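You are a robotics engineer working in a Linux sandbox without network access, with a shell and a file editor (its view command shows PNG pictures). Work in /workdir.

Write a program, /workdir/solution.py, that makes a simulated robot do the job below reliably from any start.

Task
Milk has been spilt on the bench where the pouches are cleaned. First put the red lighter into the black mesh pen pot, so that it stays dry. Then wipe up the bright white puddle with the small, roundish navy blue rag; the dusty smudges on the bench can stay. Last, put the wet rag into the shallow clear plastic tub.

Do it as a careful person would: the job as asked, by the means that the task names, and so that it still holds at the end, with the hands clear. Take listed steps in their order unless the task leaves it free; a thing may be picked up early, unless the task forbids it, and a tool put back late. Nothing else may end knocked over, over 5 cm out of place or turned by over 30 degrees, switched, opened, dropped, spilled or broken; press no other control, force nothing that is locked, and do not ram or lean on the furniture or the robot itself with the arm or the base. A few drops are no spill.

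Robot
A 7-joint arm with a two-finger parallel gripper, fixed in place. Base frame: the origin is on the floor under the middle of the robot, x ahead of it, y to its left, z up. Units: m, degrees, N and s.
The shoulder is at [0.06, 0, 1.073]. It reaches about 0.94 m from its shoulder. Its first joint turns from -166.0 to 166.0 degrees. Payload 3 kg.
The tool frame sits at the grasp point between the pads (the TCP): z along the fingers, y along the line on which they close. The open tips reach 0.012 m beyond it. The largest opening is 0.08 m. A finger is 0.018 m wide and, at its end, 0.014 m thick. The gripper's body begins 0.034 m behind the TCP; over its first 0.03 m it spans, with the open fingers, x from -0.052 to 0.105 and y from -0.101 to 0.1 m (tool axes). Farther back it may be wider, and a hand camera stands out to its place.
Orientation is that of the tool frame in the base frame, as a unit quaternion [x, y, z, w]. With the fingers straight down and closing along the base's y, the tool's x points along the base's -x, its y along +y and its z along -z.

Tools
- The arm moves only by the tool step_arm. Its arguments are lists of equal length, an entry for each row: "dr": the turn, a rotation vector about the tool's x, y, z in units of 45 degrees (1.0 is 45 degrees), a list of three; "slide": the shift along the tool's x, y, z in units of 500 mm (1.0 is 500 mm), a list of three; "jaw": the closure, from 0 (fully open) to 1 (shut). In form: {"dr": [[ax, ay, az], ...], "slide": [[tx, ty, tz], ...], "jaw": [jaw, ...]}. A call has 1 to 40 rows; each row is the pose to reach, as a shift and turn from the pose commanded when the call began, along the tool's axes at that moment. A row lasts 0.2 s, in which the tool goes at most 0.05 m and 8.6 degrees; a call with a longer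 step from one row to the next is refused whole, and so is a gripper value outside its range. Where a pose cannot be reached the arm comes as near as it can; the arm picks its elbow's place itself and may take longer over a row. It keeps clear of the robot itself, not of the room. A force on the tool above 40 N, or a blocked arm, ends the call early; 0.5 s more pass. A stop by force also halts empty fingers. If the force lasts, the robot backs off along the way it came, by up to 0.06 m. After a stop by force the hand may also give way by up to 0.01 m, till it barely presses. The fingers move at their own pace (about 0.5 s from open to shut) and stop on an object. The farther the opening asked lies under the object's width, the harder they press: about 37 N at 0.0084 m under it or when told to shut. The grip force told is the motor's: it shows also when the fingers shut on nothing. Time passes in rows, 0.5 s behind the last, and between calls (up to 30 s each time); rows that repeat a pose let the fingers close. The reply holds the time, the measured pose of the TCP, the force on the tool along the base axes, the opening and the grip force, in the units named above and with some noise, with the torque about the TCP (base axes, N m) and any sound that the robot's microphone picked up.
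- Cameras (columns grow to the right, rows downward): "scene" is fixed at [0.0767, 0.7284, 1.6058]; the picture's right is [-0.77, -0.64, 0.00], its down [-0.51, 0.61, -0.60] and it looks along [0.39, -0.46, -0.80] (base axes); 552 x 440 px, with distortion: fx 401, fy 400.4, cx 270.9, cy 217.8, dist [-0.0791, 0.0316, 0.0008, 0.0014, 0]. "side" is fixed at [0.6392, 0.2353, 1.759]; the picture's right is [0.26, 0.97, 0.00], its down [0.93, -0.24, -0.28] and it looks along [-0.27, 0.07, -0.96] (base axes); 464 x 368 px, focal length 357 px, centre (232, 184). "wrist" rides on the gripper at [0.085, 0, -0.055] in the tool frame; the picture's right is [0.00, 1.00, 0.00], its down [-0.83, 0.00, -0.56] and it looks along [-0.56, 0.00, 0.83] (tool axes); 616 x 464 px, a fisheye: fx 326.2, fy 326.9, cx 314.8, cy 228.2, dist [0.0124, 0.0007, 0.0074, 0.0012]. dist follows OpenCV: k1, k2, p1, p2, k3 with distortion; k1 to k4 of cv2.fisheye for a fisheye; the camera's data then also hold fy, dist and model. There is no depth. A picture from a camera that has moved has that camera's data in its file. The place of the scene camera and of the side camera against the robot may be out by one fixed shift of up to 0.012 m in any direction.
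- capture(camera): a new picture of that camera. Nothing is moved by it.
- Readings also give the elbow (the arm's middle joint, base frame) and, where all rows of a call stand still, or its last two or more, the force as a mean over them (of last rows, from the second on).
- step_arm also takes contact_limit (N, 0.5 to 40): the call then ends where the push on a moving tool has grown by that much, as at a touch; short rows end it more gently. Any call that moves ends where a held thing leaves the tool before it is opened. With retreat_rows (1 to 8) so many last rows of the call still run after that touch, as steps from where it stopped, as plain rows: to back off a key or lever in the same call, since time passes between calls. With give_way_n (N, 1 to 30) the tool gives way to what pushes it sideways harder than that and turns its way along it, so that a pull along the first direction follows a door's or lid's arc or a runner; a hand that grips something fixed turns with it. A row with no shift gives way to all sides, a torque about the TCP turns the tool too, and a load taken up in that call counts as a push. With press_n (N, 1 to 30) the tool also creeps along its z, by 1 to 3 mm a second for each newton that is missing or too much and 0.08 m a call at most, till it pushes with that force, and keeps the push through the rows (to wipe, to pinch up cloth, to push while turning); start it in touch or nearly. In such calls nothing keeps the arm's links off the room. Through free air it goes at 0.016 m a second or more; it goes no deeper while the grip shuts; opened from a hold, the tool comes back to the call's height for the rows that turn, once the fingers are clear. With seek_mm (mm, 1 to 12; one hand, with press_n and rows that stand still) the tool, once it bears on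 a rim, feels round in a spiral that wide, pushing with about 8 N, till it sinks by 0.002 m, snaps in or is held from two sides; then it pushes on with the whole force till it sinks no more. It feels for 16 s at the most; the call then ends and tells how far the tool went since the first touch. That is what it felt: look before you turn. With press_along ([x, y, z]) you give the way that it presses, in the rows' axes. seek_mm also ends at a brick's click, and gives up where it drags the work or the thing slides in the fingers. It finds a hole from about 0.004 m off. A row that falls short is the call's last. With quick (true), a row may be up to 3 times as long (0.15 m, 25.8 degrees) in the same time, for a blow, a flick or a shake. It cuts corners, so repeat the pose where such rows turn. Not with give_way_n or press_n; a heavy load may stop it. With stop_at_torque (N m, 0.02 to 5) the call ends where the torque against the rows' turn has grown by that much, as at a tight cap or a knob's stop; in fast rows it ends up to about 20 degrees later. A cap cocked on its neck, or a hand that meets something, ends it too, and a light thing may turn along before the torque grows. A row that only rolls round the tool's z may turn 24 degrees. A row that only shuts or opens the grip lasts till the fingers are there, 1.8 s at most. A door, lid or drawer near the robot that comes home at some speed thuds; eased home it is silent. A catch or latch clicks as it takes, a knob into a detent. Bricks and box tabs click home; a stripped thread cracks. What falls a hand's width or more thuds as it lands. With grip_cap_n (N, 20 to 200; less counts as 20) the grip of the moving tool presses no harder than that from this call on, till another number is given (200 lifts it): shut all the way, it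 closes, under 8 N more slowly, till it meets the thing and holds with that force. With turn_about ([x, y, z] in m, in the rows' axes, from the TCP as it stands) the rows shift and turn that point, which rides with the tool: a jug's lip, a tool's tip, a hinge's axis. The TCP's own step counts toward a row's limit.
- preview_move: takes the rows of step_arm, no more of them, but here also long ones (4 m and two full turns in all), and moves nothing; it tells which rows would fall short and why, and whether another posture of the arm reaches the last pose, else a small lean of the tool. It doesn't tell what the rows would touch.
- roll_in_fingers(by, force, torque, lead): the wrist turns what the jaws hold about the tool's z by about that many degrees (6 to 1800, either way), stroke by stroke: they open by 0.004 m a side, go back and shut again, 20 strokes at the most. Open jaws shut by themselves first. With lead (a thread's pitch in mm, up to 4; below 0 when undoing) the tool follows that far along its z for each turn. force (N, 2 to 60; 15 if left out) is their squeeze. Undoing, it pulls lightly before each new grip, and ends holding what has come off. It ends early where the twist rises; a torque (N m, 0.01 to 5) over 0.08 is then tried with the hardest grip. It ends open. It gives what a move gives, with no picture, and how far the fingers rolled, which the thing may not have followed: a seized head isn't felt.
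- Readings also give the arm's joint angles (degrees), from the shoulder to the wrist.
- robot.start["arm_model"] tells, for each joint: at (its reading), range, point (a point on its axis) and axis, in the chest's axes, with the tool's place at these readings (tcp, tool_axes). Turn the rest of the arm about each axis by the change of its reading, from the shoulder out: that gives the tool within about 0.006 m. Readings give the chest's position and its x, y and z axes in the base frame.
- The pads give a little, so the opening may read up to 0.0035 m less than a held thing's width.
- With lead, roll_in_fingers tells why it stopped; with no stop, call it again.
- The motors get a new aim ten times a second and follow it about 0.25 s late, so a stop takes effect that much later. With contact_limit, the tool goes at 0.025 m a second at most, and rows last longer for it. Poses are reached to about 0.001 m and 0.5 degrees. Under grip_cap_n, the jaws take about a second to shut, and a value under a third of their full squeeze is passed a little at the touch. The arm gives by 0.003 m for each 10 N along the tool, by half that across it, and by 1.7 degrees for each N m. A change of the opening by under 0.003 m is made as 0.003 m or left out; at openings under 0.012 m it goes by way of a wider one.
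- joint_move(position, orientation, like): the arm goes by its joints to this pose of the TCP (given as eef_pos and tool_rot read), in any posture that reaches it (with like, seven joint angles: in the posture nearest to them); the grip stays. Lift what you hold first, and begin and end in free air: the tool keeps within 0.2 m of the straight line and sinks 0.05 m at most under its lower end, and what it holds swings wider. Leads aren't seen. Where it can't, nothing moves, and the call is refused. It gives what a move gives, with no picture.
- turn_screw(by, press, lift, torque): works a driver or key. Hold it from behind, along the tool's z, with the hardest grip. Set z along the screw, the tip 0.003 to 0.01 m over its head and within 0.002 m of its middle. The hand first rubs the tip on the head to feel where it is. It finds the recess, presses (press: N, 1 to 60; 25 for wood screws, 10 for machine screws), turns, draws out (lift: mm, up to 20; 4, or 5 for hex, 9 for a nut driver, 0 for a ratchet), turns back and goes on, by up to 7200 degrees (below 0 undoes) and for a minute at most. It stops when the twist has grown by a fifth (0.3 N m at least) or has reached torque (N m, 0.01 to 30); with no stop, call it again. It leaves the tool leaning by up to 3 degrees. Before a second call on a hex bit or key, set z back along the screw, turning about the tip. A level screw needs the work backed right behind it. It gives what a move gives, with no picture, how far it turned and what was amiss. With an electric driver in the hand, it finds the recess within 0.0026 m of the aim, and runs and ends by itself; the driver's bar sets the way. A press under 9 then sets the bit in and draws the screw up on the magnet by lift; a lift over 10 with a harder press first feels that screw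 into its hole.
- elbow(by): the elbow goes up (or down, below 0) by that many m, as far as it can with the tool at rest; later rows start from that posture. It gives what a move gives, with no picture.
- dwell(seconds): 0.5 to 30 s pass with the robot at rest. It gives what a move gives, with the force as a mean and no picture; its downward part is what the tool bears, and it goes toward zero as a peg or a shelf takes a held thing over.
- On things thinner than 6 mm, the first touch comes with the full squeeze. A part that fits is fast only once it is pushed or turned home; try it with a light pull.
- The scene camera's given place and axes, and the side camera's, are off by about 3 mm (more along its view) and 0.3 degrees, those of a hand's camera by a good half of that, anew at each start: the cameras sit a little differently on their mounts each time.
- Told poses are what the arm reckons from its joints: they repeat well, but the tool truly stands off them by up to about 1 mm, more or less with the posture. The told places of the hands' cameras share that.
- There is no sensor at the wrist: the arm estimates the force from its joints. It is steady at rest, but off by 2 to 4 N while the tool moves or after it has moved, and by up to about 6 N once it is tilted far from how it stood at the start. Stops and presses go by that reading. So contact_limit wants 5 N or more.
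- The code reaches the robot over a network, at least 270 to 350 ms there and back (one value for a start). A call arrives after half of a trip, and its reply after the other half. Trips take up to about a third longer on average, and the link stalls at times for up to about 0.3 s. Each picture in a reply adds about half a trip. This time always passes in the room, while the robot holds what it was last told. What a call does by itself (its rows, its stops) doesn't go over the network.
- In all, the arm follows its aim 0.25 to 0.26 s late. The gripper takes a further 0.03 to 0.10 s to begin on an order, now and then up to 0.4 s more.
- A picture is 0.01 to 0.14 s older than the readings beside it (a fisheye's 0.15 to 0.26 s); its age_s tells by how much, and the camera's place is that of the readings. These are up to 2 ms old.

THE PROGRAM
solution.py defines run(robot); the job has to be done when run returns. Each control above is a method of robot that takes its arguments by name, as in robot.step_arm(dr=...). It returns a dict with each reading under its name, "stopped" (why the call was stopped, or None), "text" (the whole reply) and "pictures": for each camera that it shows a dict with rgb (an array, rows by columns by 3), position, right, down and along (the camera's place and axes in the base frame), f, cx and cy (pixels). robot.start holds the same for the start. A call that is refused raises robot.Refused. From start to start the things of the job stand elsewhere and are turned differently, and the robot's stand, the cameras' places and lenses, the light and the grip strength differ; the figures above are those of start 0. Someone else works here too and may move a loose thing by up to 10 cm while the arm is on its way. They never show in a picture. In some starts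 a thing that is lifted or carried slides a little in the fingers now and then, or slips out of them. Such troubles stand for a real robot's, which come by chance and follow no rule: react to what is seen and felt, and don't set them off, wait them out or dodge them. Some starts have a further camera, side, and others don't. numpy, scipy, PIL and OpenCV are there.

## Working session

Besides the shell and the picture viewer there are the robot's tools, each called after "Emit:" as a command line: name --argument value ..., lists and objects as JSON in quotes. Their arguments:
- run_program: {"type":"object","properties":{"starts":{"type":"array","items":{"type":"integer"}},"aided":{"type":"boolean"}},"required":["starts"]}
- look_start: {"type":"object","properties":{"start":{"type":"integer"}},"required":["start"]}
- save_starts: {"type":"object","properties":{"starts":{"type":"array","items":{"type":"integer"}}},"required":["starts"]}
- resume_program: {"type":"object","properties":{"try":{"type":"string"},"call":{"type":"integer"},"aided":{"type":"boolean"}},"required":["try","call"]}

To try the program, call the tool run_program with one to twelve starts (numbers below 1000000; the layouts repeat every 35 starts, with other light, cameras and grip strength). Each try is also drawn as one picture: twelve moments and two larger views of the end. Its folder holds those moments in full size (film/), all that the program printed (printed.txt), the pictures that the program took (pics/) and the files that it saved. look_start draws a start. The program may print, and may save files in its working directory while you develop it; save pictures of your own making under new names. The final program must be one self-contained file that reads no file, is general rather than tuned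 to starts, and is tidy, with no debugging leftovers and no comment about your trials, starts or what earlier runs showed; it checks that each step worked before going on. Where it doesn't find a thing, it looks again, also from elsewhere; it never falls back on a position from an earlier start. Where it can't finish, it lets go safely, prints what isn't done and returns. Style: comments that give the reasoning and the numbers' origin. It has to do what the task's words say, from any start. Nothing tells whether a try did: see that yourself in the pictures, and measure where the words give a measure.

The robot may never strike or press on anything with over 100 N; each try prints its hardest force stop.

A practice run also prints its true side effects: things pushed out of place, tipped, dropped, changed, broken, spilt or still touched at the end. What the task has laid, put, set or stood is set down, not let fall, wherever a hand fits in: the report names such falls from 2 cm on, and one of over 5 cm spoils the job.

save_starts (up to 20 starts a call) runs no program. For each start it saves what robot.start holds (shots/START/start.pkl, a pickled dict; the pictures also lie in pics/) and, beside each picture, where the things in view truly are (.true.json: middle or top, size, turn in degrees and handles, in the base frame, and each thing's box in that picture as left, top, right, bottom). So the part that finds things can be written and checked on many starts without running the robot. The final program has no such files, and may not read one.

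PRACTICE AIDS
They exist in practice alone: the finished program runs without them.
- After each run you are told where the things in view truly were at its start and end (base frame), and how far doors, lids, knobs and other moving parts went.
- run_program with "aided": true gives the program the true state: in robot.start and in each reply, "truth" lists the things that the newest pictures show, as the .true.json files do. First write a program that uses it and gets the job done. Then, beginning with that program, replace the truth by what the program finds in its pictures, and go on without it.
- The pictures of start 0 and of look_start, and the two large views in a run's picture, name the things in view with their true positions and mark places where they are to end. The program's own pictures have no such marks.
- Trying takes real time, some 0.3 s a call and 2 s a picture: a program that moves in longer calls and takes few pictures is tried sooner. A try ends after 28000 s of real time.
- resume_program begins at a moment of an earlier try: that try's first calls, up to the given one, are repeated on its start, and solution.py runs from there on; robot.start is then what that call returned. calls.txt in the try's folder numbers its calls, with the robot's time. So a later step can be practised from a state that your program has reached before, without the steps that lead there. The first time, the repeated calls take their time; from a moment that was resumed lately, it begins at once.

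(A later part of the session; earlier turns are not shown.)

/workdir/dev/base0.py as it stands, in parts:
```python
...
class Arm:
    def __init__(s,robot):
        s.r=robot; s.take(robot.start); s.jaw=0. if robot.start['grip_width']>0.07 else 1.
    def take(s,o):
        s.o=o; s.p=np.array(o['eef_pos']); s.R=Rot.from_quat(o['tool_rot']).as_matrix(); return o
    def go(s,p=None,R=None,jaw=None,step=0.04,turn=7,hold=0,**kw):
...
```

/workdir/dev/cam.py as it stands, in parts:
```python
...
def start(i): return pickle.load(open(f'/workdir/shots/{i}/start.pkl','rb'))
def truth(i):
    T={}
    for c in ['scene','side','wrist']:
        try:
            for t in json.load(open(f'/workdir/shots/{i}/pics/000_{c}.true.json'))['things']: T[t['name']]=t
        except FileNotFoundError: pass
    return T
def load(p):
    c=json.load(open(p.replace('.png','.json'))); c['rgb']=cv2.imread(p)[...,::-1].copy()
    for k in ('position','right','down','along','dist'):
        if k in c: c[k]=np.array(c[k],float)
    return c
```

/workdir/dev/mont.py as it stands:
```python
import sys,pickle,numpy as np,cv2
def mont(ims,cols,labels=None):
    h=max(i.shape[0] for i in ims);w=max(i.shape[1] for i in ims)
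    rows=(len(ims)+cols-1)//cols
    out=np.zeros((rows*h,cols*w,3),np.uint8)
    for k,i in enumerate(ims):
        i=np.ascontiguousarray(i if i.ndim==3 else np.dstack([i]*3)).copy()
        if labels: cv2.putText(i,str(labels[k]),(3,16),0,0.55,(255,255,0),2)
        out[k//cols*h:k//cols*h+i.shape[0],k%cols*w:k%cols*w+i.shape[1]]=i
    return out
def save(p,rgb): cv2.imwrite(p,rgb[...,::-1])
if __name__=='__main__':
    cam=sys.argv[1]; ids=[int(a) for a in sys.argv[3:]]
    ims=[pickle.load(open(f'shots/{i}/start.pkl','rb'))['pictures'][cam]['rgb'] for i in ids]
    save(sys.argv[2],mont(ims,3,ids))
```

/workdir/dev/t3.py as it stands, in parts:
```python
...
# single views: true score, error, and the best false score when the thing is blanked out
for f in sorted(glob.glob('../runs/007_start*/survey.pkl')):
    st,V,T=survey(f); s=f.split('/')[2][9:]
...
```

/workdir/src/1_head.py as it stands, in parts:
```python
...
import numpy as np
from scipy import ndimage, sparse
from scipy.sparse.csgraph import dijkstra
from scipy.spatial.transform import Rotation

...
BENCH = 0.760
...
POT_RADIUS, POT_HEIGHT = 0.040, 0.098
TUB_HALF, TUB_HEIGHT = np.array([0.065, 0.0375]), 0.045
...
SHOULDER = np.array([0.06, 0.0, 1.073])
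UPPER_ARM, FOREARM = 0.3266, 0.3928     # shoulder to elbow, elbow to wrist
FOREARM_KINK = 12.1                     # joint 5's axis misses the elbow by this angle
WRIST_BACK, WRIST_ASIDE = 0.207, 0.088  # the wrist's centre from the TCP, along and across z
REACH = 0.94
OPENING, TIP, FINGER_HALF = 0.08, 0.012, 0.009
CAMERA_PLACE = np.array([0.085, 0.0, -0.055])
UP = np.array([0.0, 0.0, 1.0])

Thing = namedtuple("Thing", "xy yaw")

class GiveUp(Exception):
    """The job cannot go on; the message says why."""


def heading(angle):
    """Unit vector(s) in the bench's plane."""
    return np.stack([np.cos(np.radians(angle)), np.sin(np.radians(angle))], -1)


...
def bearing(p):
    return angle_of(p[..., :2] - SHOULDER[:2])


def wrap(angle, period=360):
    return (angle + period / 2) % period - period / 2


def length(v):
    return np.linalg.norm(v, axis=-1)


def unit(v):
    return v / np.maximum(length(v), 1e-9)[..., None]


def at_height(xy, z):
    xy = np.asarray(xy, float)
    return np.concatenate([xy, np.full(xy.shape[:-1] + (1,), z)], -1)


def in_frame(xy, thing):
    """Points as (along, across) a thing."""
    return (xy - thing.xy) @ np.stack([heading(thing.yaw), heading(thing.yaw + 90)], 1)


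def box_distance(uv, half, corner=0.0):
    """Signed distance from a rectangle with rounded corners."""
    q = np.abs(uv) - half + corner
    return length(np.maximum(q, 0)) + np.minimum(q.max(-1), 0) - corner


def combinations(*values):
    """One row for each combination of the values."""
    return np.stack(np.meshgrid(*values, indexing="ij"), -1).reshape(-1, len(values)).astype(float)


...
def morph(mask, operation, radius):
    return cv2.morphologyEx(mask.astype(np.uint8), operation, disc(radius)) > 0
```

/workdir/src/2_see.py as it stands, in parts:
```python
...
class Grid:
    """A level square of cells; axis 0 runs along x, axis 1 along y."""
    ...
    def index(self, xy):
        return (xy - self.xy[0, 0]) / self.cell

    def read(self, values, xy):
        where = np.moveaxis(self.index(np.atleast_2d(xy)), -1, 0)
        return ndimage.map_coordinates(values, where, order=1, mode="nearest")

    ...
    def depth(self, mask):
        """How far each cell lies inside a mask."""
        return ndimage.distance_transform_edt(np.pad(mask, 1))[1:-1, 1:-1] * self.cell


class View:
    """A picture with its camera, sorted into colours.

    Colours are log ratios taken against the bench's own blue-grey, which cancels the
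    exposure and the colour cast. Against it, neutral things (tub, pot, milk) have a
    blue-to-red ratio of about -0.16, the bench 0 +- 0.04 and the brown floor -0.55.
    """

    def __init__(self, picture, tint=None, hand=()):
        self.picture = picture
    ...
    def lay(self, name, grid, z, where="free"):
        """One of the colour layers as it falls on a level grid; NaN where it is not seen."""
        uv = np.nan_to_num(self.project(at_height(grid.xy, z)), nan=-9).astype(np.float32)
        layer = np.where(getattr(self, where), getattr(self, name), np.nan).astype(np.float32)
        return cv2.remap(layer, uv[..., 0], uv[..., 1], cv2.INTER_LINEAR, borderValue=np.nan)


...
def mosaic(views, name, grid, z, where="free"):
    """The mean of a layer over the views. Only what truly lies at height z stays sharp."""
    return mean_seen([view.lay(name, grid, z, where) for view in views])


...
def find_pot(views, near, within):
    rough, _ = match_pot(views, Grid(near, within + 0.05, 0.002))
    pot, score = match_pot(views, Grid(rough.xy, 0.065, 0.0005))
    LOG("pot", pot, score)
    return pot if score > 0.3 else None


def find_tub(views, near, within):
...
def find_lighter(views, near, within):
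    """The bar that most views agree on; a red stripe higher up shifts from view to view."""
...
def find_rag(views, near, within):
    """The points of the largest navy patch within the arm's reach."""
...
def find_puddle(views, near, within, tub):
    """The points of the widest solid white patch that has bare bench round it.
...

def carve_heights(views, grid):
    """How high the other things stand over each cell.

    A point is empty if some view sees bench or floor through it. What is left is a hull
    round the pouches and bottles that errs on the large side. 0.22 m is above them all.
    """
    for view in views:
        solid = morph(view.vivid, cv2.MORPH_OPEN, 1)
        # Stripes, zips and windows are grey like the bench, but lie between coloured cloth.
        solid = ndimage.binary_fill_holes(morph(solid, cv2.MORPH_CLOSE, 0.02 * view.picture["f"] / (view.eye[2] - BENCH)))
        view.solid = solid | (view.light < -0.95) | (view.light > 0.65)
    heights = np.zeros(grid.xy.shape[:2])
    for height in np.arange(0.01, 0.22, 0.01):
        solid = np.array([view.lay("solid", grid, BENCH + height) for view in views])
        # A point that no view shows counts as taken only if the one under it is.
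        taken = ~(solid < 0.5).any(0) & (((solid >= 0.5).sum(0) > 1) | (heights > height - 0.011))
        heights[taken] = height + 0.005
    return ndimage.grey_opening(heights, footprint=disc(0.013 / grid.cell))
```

View /workdir/dev/a.png

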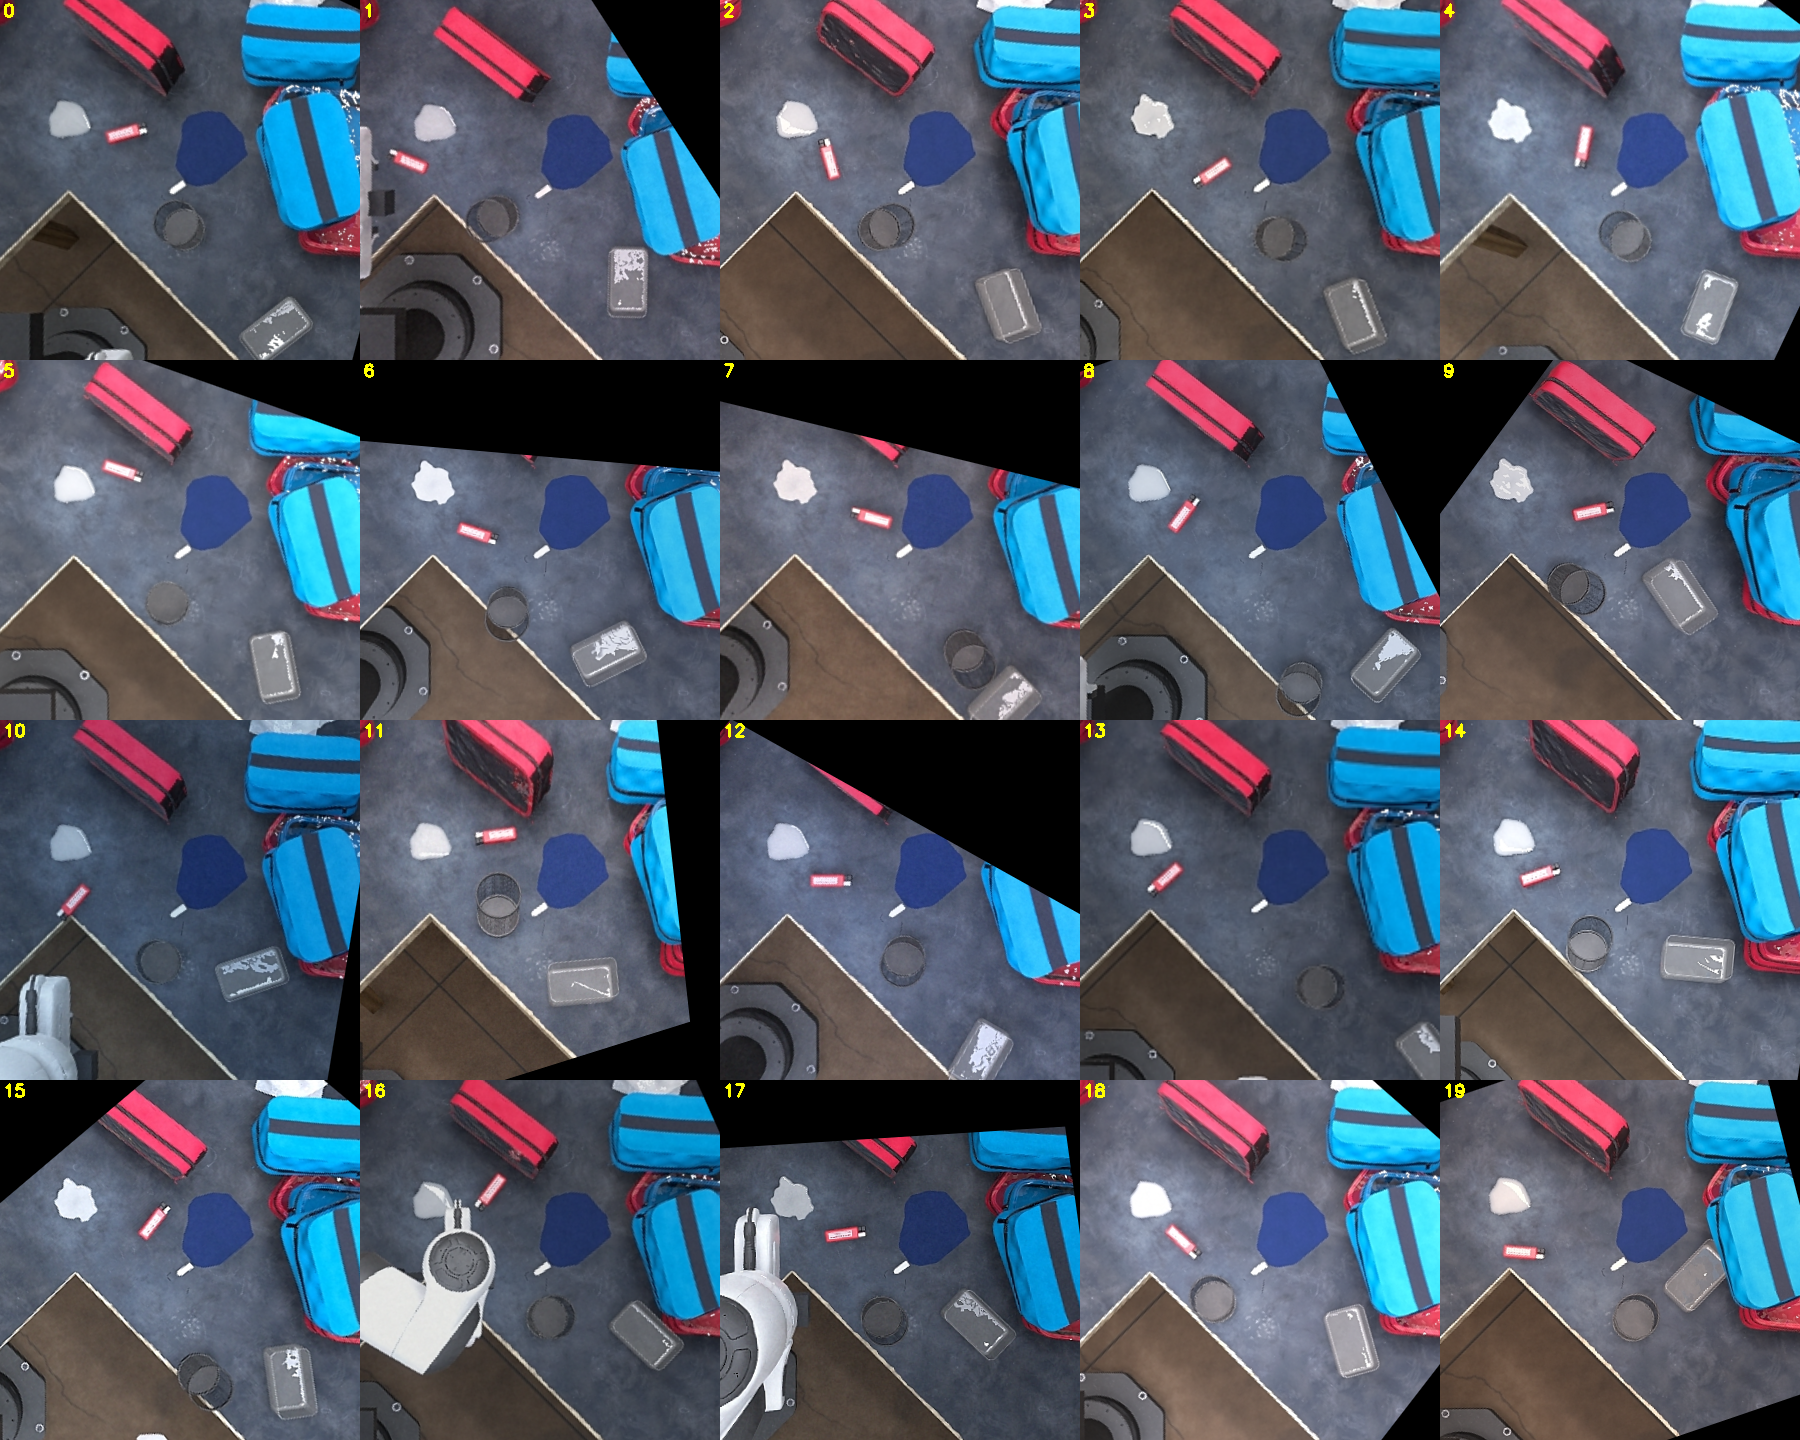

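```bash
cd /workdir; python - <<'E'
import re
s=open('src/1_head.py').read()
s=s.replace("from scipy import ndimage, sparse\nfrom scipy.sparse.csgraph import dijkstra\n","from scipy import ndimage\n")
s=s.replace('''CAMERA_PLACE = np.array([0.085, 0.0, -0.055])
UP = np.array([0.0, 0.0, 1.0])
''','''CAMERA_PLACE, CAMERA_AXIS = np.array([0.085, 0.0, -0.055]), np.array([-0.56, 0.0, 0.83])
UP = np.array([0.0, 0.0, 1.0, 0.0, 0.0, 0.0])
''')
s=s.replace('''class GiveUp(Exception):
    """The job cannot go on; the message says why."""
''','''class Setback(Exception):
    """A step did not work; the message says what was seen or felt."""
''')
open('src/1_head.py','w').write(s)
s=open('src/2_see.py').read()
s=s.replace('''        return ndimage.distance_transform_edt(np.pad(mask, 1))[1:-1, 1:-1] * self.cell
''','''        return ndimage.distance_transform_edt(np.pad(mask, 1))[1:-1, 1:-1] * self.cell

    def mask(self, points):
        """The cells that hold any of the points."""
        cells = np.zeros(self.xy.shape[:2], bool)
        cells[tuple(np.clip(np.rint(self.index(points)).astype(int), 0, len(cells) - 1).T)] = True
        return cells

    def gap(self, points):
        """How far each cell lies from the nearest of the points."""
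        return self.depth(~self.mask(points))
''')
i=s.index("def carve_heights")
s=s[:i]+'''def find_bench(views, grid, inside):
    """The cells of the bench top: those round a point of it where no view sees the floor."""
    floor = np.any([view.lay("floor", grid, BENCH, "uncovered") > 0.5 for view in views], 0)
    floor = morph(morph(floor, cv2.MORPH_OPEN, 2), cv2.MORPH_CLOSE, 0.06 / grid.cell)
    labels, _ = ndimage.label(~floor)
    return labels == labels[grid.mask(inside)].max()


def carve_heights(views, grid, ground):
    """How high the other things stand over each cell of the ground.

    A point is empty if some view sees bench or floor through it. What is left is a hull
    round the pouches and bottles that errs on the large side. 0.2 m is above them all.
    """
    for view in views:
        # Stripes, zips and windows are grey like the bench, but lie between coloured cloth.
        stripe = 0.02 * view.picture["f"] / (view.eye[2] - BENCH)
        solid = morph(morph(view.vivid, cv2.MORPH_OPEN, 1), cv2.MORPH_CLOSE, stripe)
        view.solid = ndimage.binary_fill_holes(solid) | (view.light < -0.95) | (view.light > 0.65)
    levels, layers = np.arange(0.01, 0.2, 0.01), [ground]
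    for level in levels:
        solid = np.array([view.lay("solid", grid, BENCH + level) for view in views])
        # A point that hardly any view shows counts as taken only if the one under it is.
        layers.append(ground & ~(solid < 0.5).any(0) & (((solid >= 0.5).sum(0) > 1) | layers[-1]))
    taken = np.array([morph(layer, cv2.MORPH_OPEN, 0.013 / grid.cell) for layer in layers[1:]])
    # Where the shadows of two things cross, a ghost floats in the air; real things stand.
    parts, _ = ndimage.label(taken)
    taken &= np.isin(parts, parts[:3])
    return (taken * (levels[:, None, None] + 0.005)).max(0)
'''
open('src/2_see.py','w').write(s)
E
cat > src/3_plan.py <<'E'
# ---------------------------------------------------------------------------- hand and room

def axes_of(poses):
    """Rotation matrices whose columns are the tool's x, y and z."""
    return Rotation.from_euler("ZYX", poses[..., 3:] + [0, 180, 0], degrees=True).as_matrix()


def make_poses(xy, z, yaw, pitch=0.0, roll=0.0):
    return np.stack(np.broadcast_arrays(xy[..., 0], xy[..., 1], z, yaw, pitch, roll), -1)


def placed(points, poses):
    """Points of the tool frame in the base frame, for each pose."""
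    return poses[..., None, :3] + points @ np.swapaxes(axes_of(poses), -1, -2)


def box(*ranges):
    """Points that fill a box, at most 0.02 m apart."""
    return combinations(*(np.linspace(a, b, int(abs(b - a) / 0.0201) + 2) for a, b in ranges))


def fingers(opening):
    """Tip and root of both fingers: 0.014 m thick at the end and twice that further up."""
    return [box((-half, half), (side * opening / 2, side * (opening / 2 + thickness)), z)
            for half, thickness, z in ((FINGER_HALF, 0.014, (-0.012, TIP)),
                                       (0.011, 0.028, (-0.034, -0.014)))
            for side in (-1, 1)]


PALM = [box((-0.02, 0.02), (y, y + 0.02), (-0.07, -0.034)) for y in np.arange(-0.1, 0.1, 0.02)]
HAND = np.vstack([
    box((-0.02, 0.02), (-0.101, 0.101), (-0.115, -0.034)),      # the gripper's body
    box((-0.052, -0.04), (-0.015, 0.015), (-0.085, -0.045)),    # the block on its back
    box((0.075, 0.108), (-0.02, 0.02), (-0.087, -0.052)),       # the camera
    box((0.04, 0.06), (-0.01, 0.01), (-0.1, -0.08)),            # its stalk
    *(at_height(0.045 * heading(np.arange(0, 360, 30)), z) for z in np.arange(-0.31, -0.11, 0.032)),
])
# Pinched in its middle, the rag hangs as a fold that runs along the tool's x.
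HANGING_RAG = box((-0.06, 0.06), (-0.03, 0.03), (0.0, 0.08))


def tip_height(pitch, roll=0.0, opening=0.0):
    """The TCP's height at which the lowest corner of a fingertip meets the bench."""
    pitch, roll = np.radians(np.abs(pitch)), np.radians(np.abs(roll))
    return (BENCH + FINGER_HALF * np.sin(pitch)
            + np.cos(pitch) * (TIP * np.cos(roll) + (opening / 2 + 0.014) * np.sin(roll)))


def wrist_of(poses):
    """The wrist's centre and joint 7 at the poses, each for two postures.

    The arm picks its elbow itself. To lean the hand sideways it either swings the elbow
    or rolls the forearm, so the true posture lies between these two.
    """
    axes = axes_of(poses)
    x, z = axes[..., 0], axes[..., 2]
    flange = poses[:, :3] - WRIST_BACK * z
    left = at_height(heading(bearing(flange) + 90), 0)
    swung = unit(np.cross(left, z))
    span = flange + WRIST_ASIDE * swung - SHOULDER
    cosine = (length(span) ** 2 + FOREARM ** 2 - UPPER_ARM ** 2) / (2 * length(span) * FOREARM)
    dip = np.arccos(np.clip(cosine, -1, 1)) + np.radians(FOREARM_KINK)
    forearm = Rotation.from_rotvec(left * dip[:, None]).apply(unit(span))
    rolled = unit(np.cross(np.cross(forearm, z), z))
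    rolled *= np.sign((rolled * swung).sum(-1, keepdims=True))
    aside = np.array([swung, rolled])
    turn = np.degrees(np.arctan2((np.cross(aside, x) * z).sum(-1), (aside * x).sum(-1)))
    upright = bearing(poses) - poses[:, 3]
    return flange + WRIST_ASIDE * aside, upright + wrap(turn - upright)


def strain(poses):
    """A cost that grows near the arm's full stretch and joint 7's stops (-209 and 119)."""
    wrist, turn = wrist_of(poses)
    slack = UPPER_ARM + FOREARM - length(wrist - SHOULDER).max(0)
    return shortfall(slack, 0.006, 0.035) + shortfall(164 - np.abs(turn + 45).max(0), 8, 30)


def shortfall(value, least, ample):
    """A cost that is 0 for an ample value, 4 for the least one and endless below that."""
    return np.where(value < least, np.inf, 4 * (np.maximum(ample - value, 0) / (ample - least)) ** 2)


def cheapest(cost, what):
    if not np.isfinite(cost).any():
        raise Setback(f"found no room for the hand to {what}")
    LOG("cheapest", what, float(np.min(cost)), int(np.isfinite(cost).sum()), len(cost))
    return int(np.argmin(cost))


class Room:
    """What stands on the bench, and which poses and ways that leaves to the hand."""

    def __init__(self, views, centre, pot, tub, puddle):
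        self.pot, self.tub, self.failed = pot, tub, []
        self.grid = grid = Grid(centre, 0.6, 0.005)
        self.to_milk = grid.gap(puddle)
        bench = find_bench(views, grid, puddle)
        self.to_edge = grid.depth(bench)
        heights = carve_heights(views, grid, bench & (self.to_milk > 0.02)
                                & (self.to_pot(grid.xy) > 0) & (self.to_tub(grid.xy) > -0.02))
        self.to_tall = grid.depth(heights == 0)
        white = (mosaic(views, "white", grid, BENCH + 0.005, "uncovered") > 0.5) & (self.to_edge > 0.015)
        self.to_small = grid.depth(~(white & (self.to_milk > 0.015) & (self.to_tub(grid.xy) > 0.01)))
        taken = np.arange(0, 0.32, grid.cell) < heights[..., None]
        # Signed distance from the hull, whose skin lies half a cell outside the taken cells.
        self.field = grid.cell * np.where(taken, 0.5 - ndimage.distance_transform_edt(taken),
                                          ndimage.distance_transform_edt(~taken) - 0.5)
        LOG("heights", heights, quiet=True)

    def to_pot(self, xy):
        return length(xy - self.pot.xy) - POT_RADIUS

    def to_tub(self, xy):
        return box_distance(in_frame(xy, self.tub), TUB_HALF)

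    def distance(self, points, pot=True):
        """From points to the nearest of the hull, the tub's walls and the pot."""
        xy, height = points[..., :2], points[..., 2] - BENCH
        cells = [*np.moveaxis(self.grid.index(xy), -1, 0), height / self.grid.cell]
        nearest = ndimage.map_coordinates(self.field, cells, order=1, mode="nearest")
        shapes = [(np.abs(self.to_tub(xy)), TUB_HEIGHT)] + pot * [(self.to_pot(xy), POT_HEIGHT)]
        for beside, top in shapes:
            nearest = np.minimum(nearest, np.hypot(np.maximum(beside, 0), np.maximum(height - top, 0)))
        return nearest

    def clearance(self, poses, opening, load=(), pot=True):
        """The least gap round the hand, its load and the wrist (a ball of 0.07 m)."""
        hand = placed(HAND, poses)
        ends = placed(np.vstack([*fingers(opening), *load]), poses)
        wrist, _ = wrist_of(poses)
        return np.min([self.distance(hand, pot).min(1), self.distance(ends, pot).min(1),
                       self.distance(wrist).min(0) - 0.07, 2 * (hand[..., 2].min(1) - BENCH - 0.005)], 0)

    def cost(self, poses, opening, load=(), pot=True, base=0.0):
        """The base cost plus what tight spots and awkward postures add; endless if impossible."""
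        cost = base + strain(poses)
        for pose in self.failed:
            cost += 10 * ((length(poses[:, :2] - pose[:2]) < 0.04) & (length(poses[:, 3:] - pose[3:]) < 15))
        possible = np.flatnonzero(np.isfinite(cost))
        for part in (possible[k:k + 1000] for k in range(0, len(possible), 1000)):
            cost[part] += 2 * shortfall(self.clearance(poses[part], opening, load, pot), 0.004, 0.028)
        return cost

    def route(self, start, goal, opening, load=(), risk=None):
        """Poses from start to goal, each as low as the hand and its load pass freely.

        With a map of risk, the way bends round the places where the load should not land.
        """
        count = int(max(length(goal[:2] - start[:2]) / 0.025, length(goal[3:] - start[3:]) / 6)) + 3
        s = np.linspace(0, 1, count)[:, None]
        xy = start[:2] + s * (goal[:2] - start[:2])
        if risk is not None:
            bends = combinations(*[np.linspace(-0.15, 0.15, 13)] * 2)
            ways = xy + 4 * s * (1 - s) * bends[:, None]
            beyond = length(ways - SHOULDER[:2]) > length(xy - SHOULDER[:2]).max() + 0.001
            toll = 1 + self.grid.read(risk, ways) + 100 * beyond
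            xy = ways[np.argmin((toll * length(np.gradient(ways, axis=1))).sum(1))]
        # Next to a tight start or goal, the way may be as tight as they are.
        tight = self.clearance(np.array([start, goal]), opening, load)
        gaps = [gap - 0.002 + 0.2 * length(xy - end) for gap, end in zip(tight, xy[[0, -1]])]
        wanted = np.clip(np.min(gaps, 0), 0.002, 0.025)
        wanted[[0, -1]] = -np.inf
        rises = np.arange(0, 0.35, 0.01)
        routes, costs = [], []
        for begin, end in ((0, 1), (0.4, 1), (0, 0.6), (0.3, 0.7)):  # when to turn on the way
            angles = start[3:] + np.clip((s - begin) / (end - begin), 0, 1) * (goal[3:] - start[3:])
            level = min(start[2], goal[2]) if load else start[2] + s[:, 0] * (goal[2] - start[2])
            poses = make_poses(xy, level, *angles.T)
            for part in load:
                poses[:, 2] += np.maximum(BENCH + 0.015 - placed(part, poses)[..., 2].min(1), 0)
            tried = poses + rises[:, None, None] * UP
            free = self.clearance(tried.reshape(-1, 6), opening, load).reshape(len(rises), -1) >= wanted
            rise = rises[np.argmax(free, 0)]
            poses[:, 2] += ndimage.maximum_filter1d(rise, 3)
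            routes.append(poses)
            costs.append(poses[:, 2].max() + rise.mean() + 0.01 * np.minimum(strain(poses), 50).max()
                         + 0.02 * (begin - end))
        return [*routes[np.argmin(costs)], goal]
E
cat > dev/off.py <<'E'
import sys,glob,time
from cam import *
np.set_printoptions(precision=4,suppress=True,linewidth=170)
VERB=[0]; LAST={}
def LOG(*a,quiet=False):
    LAST.setdefault(a[0],[]).append(a[1:])
    if VERB[0]>quiet and a[0]!='heights': print('   ',*a)
for f in sorted(glob.glob('/workdir/src/[1-9]_*.py')): exec(compile(open(f).read(),f,'exec'))
def boxes(o):
    R=Rotation.from_quat(o['tool_rot']).as_matrix(); p=np.array(o['eef_pos'])
    return [p+b@R.T for b in fingers(o['grip_width'])+PALM]
def survey(f):
    st,out=pickle.load(open(f,'rb'))
    V=[View(c,None,boxes(o)) for c,t,o in out]
    T={}
    for c,t,o in out:
        for x in t: T[x['name']]=x
    return st,V,T
def draw_room(room,T=None,H=None):
    g=room.grid; H=LAST['heights'][-1][0] if H is None else H
    im=cv2.applyColorMap((H/0.22*255).astype(np.uint8),cv2.COLORMAP_TURBO)[...,::-1].copy()
    im[room.to_edge==0]=(90,60,30); im[room.to_small==0]=(255,0,255); im[room.to_milk==0]=255
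    im[np.abs(room.to_pot(g.xy))<.003]=(0,255,0); im[np.abs(room.to_tub(g.xy))<.003]=(0,255,0)
    im=cv2.resize(im,None,fx=2,fy=2,interpolation=0)
    for n,t in (T or {}).items():
        if 'pouch' in n and 'corners' in t: cv2.polylines(im,[(g.index(np.array(t['corners'])[:,:2])[:,::-1]*2+.5).astype(np.int32)],True,(255,255,255))
    return np.rot90(im)
E
cat > dev/t1.py <<'E'
from off import *
ims=[];L=[]
for f in sorted(glob.glob('../runs/007_start*/survey.pkl')):
    t0=time.time(); LAST.clear(); st,V,T=survey(f); c=np.array([0.5,0.5])
    pot=find_pot(V,c,0.45); tub=find_tub(V,c,0.45); li=find_lighter(V,c,0.45); rag=find_rag(V,c,0.45); pud=find_puddle(V,c,0.55,tub)
    t1=time.time()
    room=Room(V,c,pot,tub,pud)
    print(f,t1-t0,time.time()-t1)
    pickle.dump((room.__dict__|{'grid':None,'pot':tuple(pot),'tub':tuple(tub)},tuple(li),rag,pud,T),open(f.replace('survey','room'),'wb'))
    ims.append(draw_room(room,T));L.append(f.split('/')[2][9:])
save('a.png',mont(ims,4,L))
E
cd dev; python t1.py; python -c "
from off import *
print(len(HAND))
for i in list(range(20))+list(range(70,90)):
    s=start(i);T=truth(i); o=[]
    for c in ('scene','side'):
        r=find_rag([View(s['pictures'][c])],SHOULDER[:2],REACH)
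        o.append(None if r is None else np.round((r.mean(0)-T['navy wiping rag']['centre'][:2])*1000).tolist())
    print(i,o,end='; ')
"
```

```text
../runs/007_start1/survey.pkl 6.586436986923218 1.832613229751587
../runs/007_start10/survey.pkl 5.150633811950684 1.9125680923461914
../runs/007_start11/survey.pkl 5.237640380859375 2.5068564414978027
../runs/007_start19/survey.pkl 4.962876319885254 2.082221031188965
../runs/007_start41/survey.pkl 4.465334892272949 1.7031633853912354
../runs/007_start43/survey.pkl 6.19688081741333 2.1758358478546143
../runs/007_start44/survey.pkl 5.595284700393677 2.313936948776245
../runs/007_start49/survey.pkl 5.904343366622925 2.3090932369232178
../runs/007_start5/survey.pkl 6.056793212890625 2.308333158493042
../runs/007_start50/survey.pkl 6.025716304779053 2.3569633960723877
../runs/007_start51/survey.pkl 5.783710479736328 1.9641900062561035
../runs/007_start7/survey.pkl 5.985758304595947 2.2821497917175293
353
0 [[-0.0, 7.0], [-3.0, 4.0]]; 1 [[6.0, 4.0], [8.0, -2.0]]; 2 [[3.0, 1.0], [11.0, 3.0]]; 3 [[-9.0, 1.0], [3.0, 8.0]]; 4 [[-6.0, -7.0], [-0.0, 0.0]]; 5 [[5.0, -2.0], [6.0, -4.0]]; 6 [[8.0, 6.0], [3.0, -3.0]]; 7 [[-14.0, 48.0], [8.0, -1.0]]; 8 [[-8.0, 5.0], [-4.0, -4.0]]; 9 [[-3.0, 6.0], [2.0, 1.0]]; 10 [[3.0, 2.0], [-3.0, -3.0]]; 11 [[0.0, -7.0], [-1.0, -2.0]]; 12 [[-3.0, 15.0], [-6.0, -0.0]]; 13 [[-43.0, -10.0], [-0.0, 6.0]]; 14 [[-3.0, 3.0], [6.0, 8.0]]; 15 [[8.0, -2.0], [9.0, 2.0]]; 16 [[6.0, 5.0], [4.0, 2.0]]; 17 [[-24.0, 3.0], [2.0, 5.0]]; 18 [[4.0, -9.0], [-1.0, 2.0]]; 19 [[-30.0, -0.0], [-3.0, 11.0]]; 70 [[0.0, 7.0], [6.0, 9.0]]; 71 [[7.0, -9.0], [-4.0, 3.0]]; 72 [[-6.0, 1.0], [2.0, 4.0]]; 73 [[-7.0, -10.0], [9.0, 1.0]]; 74 [[1.0, 7.0], [-1.0, 8.0]]; 75 [[-1.0, -8.0], [6.0, 6.0]]; 76 [[-12.0, -14.0], [1.0, -4.0]]; 77 [[5.0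, -3.0], [10.0, 4.0]]; 78 [[4.0, 12.0], [9.0, 1.0]]; 79 [[4.0, 0.0], [7.0, -5.0]]; 80 [[-4.0, 3.0], [12.0, -0.0]]; 81 [[11.0, 3.0], [6.0, -2.0]]; 82 [[8.0, -9.0], [1.0, -4.0]]; 83 [[-38.0, -27.0], [3.0, -3.0]]; 84 [[-8.0, -1.0], [-4.0, -1.0]]; 85 [[5.0, -8.0], [4.0, -2.0]]; 86 [[7.0, -21.0], [1.0, 7.0]]; 87 [[-13.0, 10.0], [5.0, 7.0]]; 88 [[-10.0, -2.0], [-3.0, -3.0]]; 89 [[9.0, 25.0], [7.0, 0.0]]; 
```

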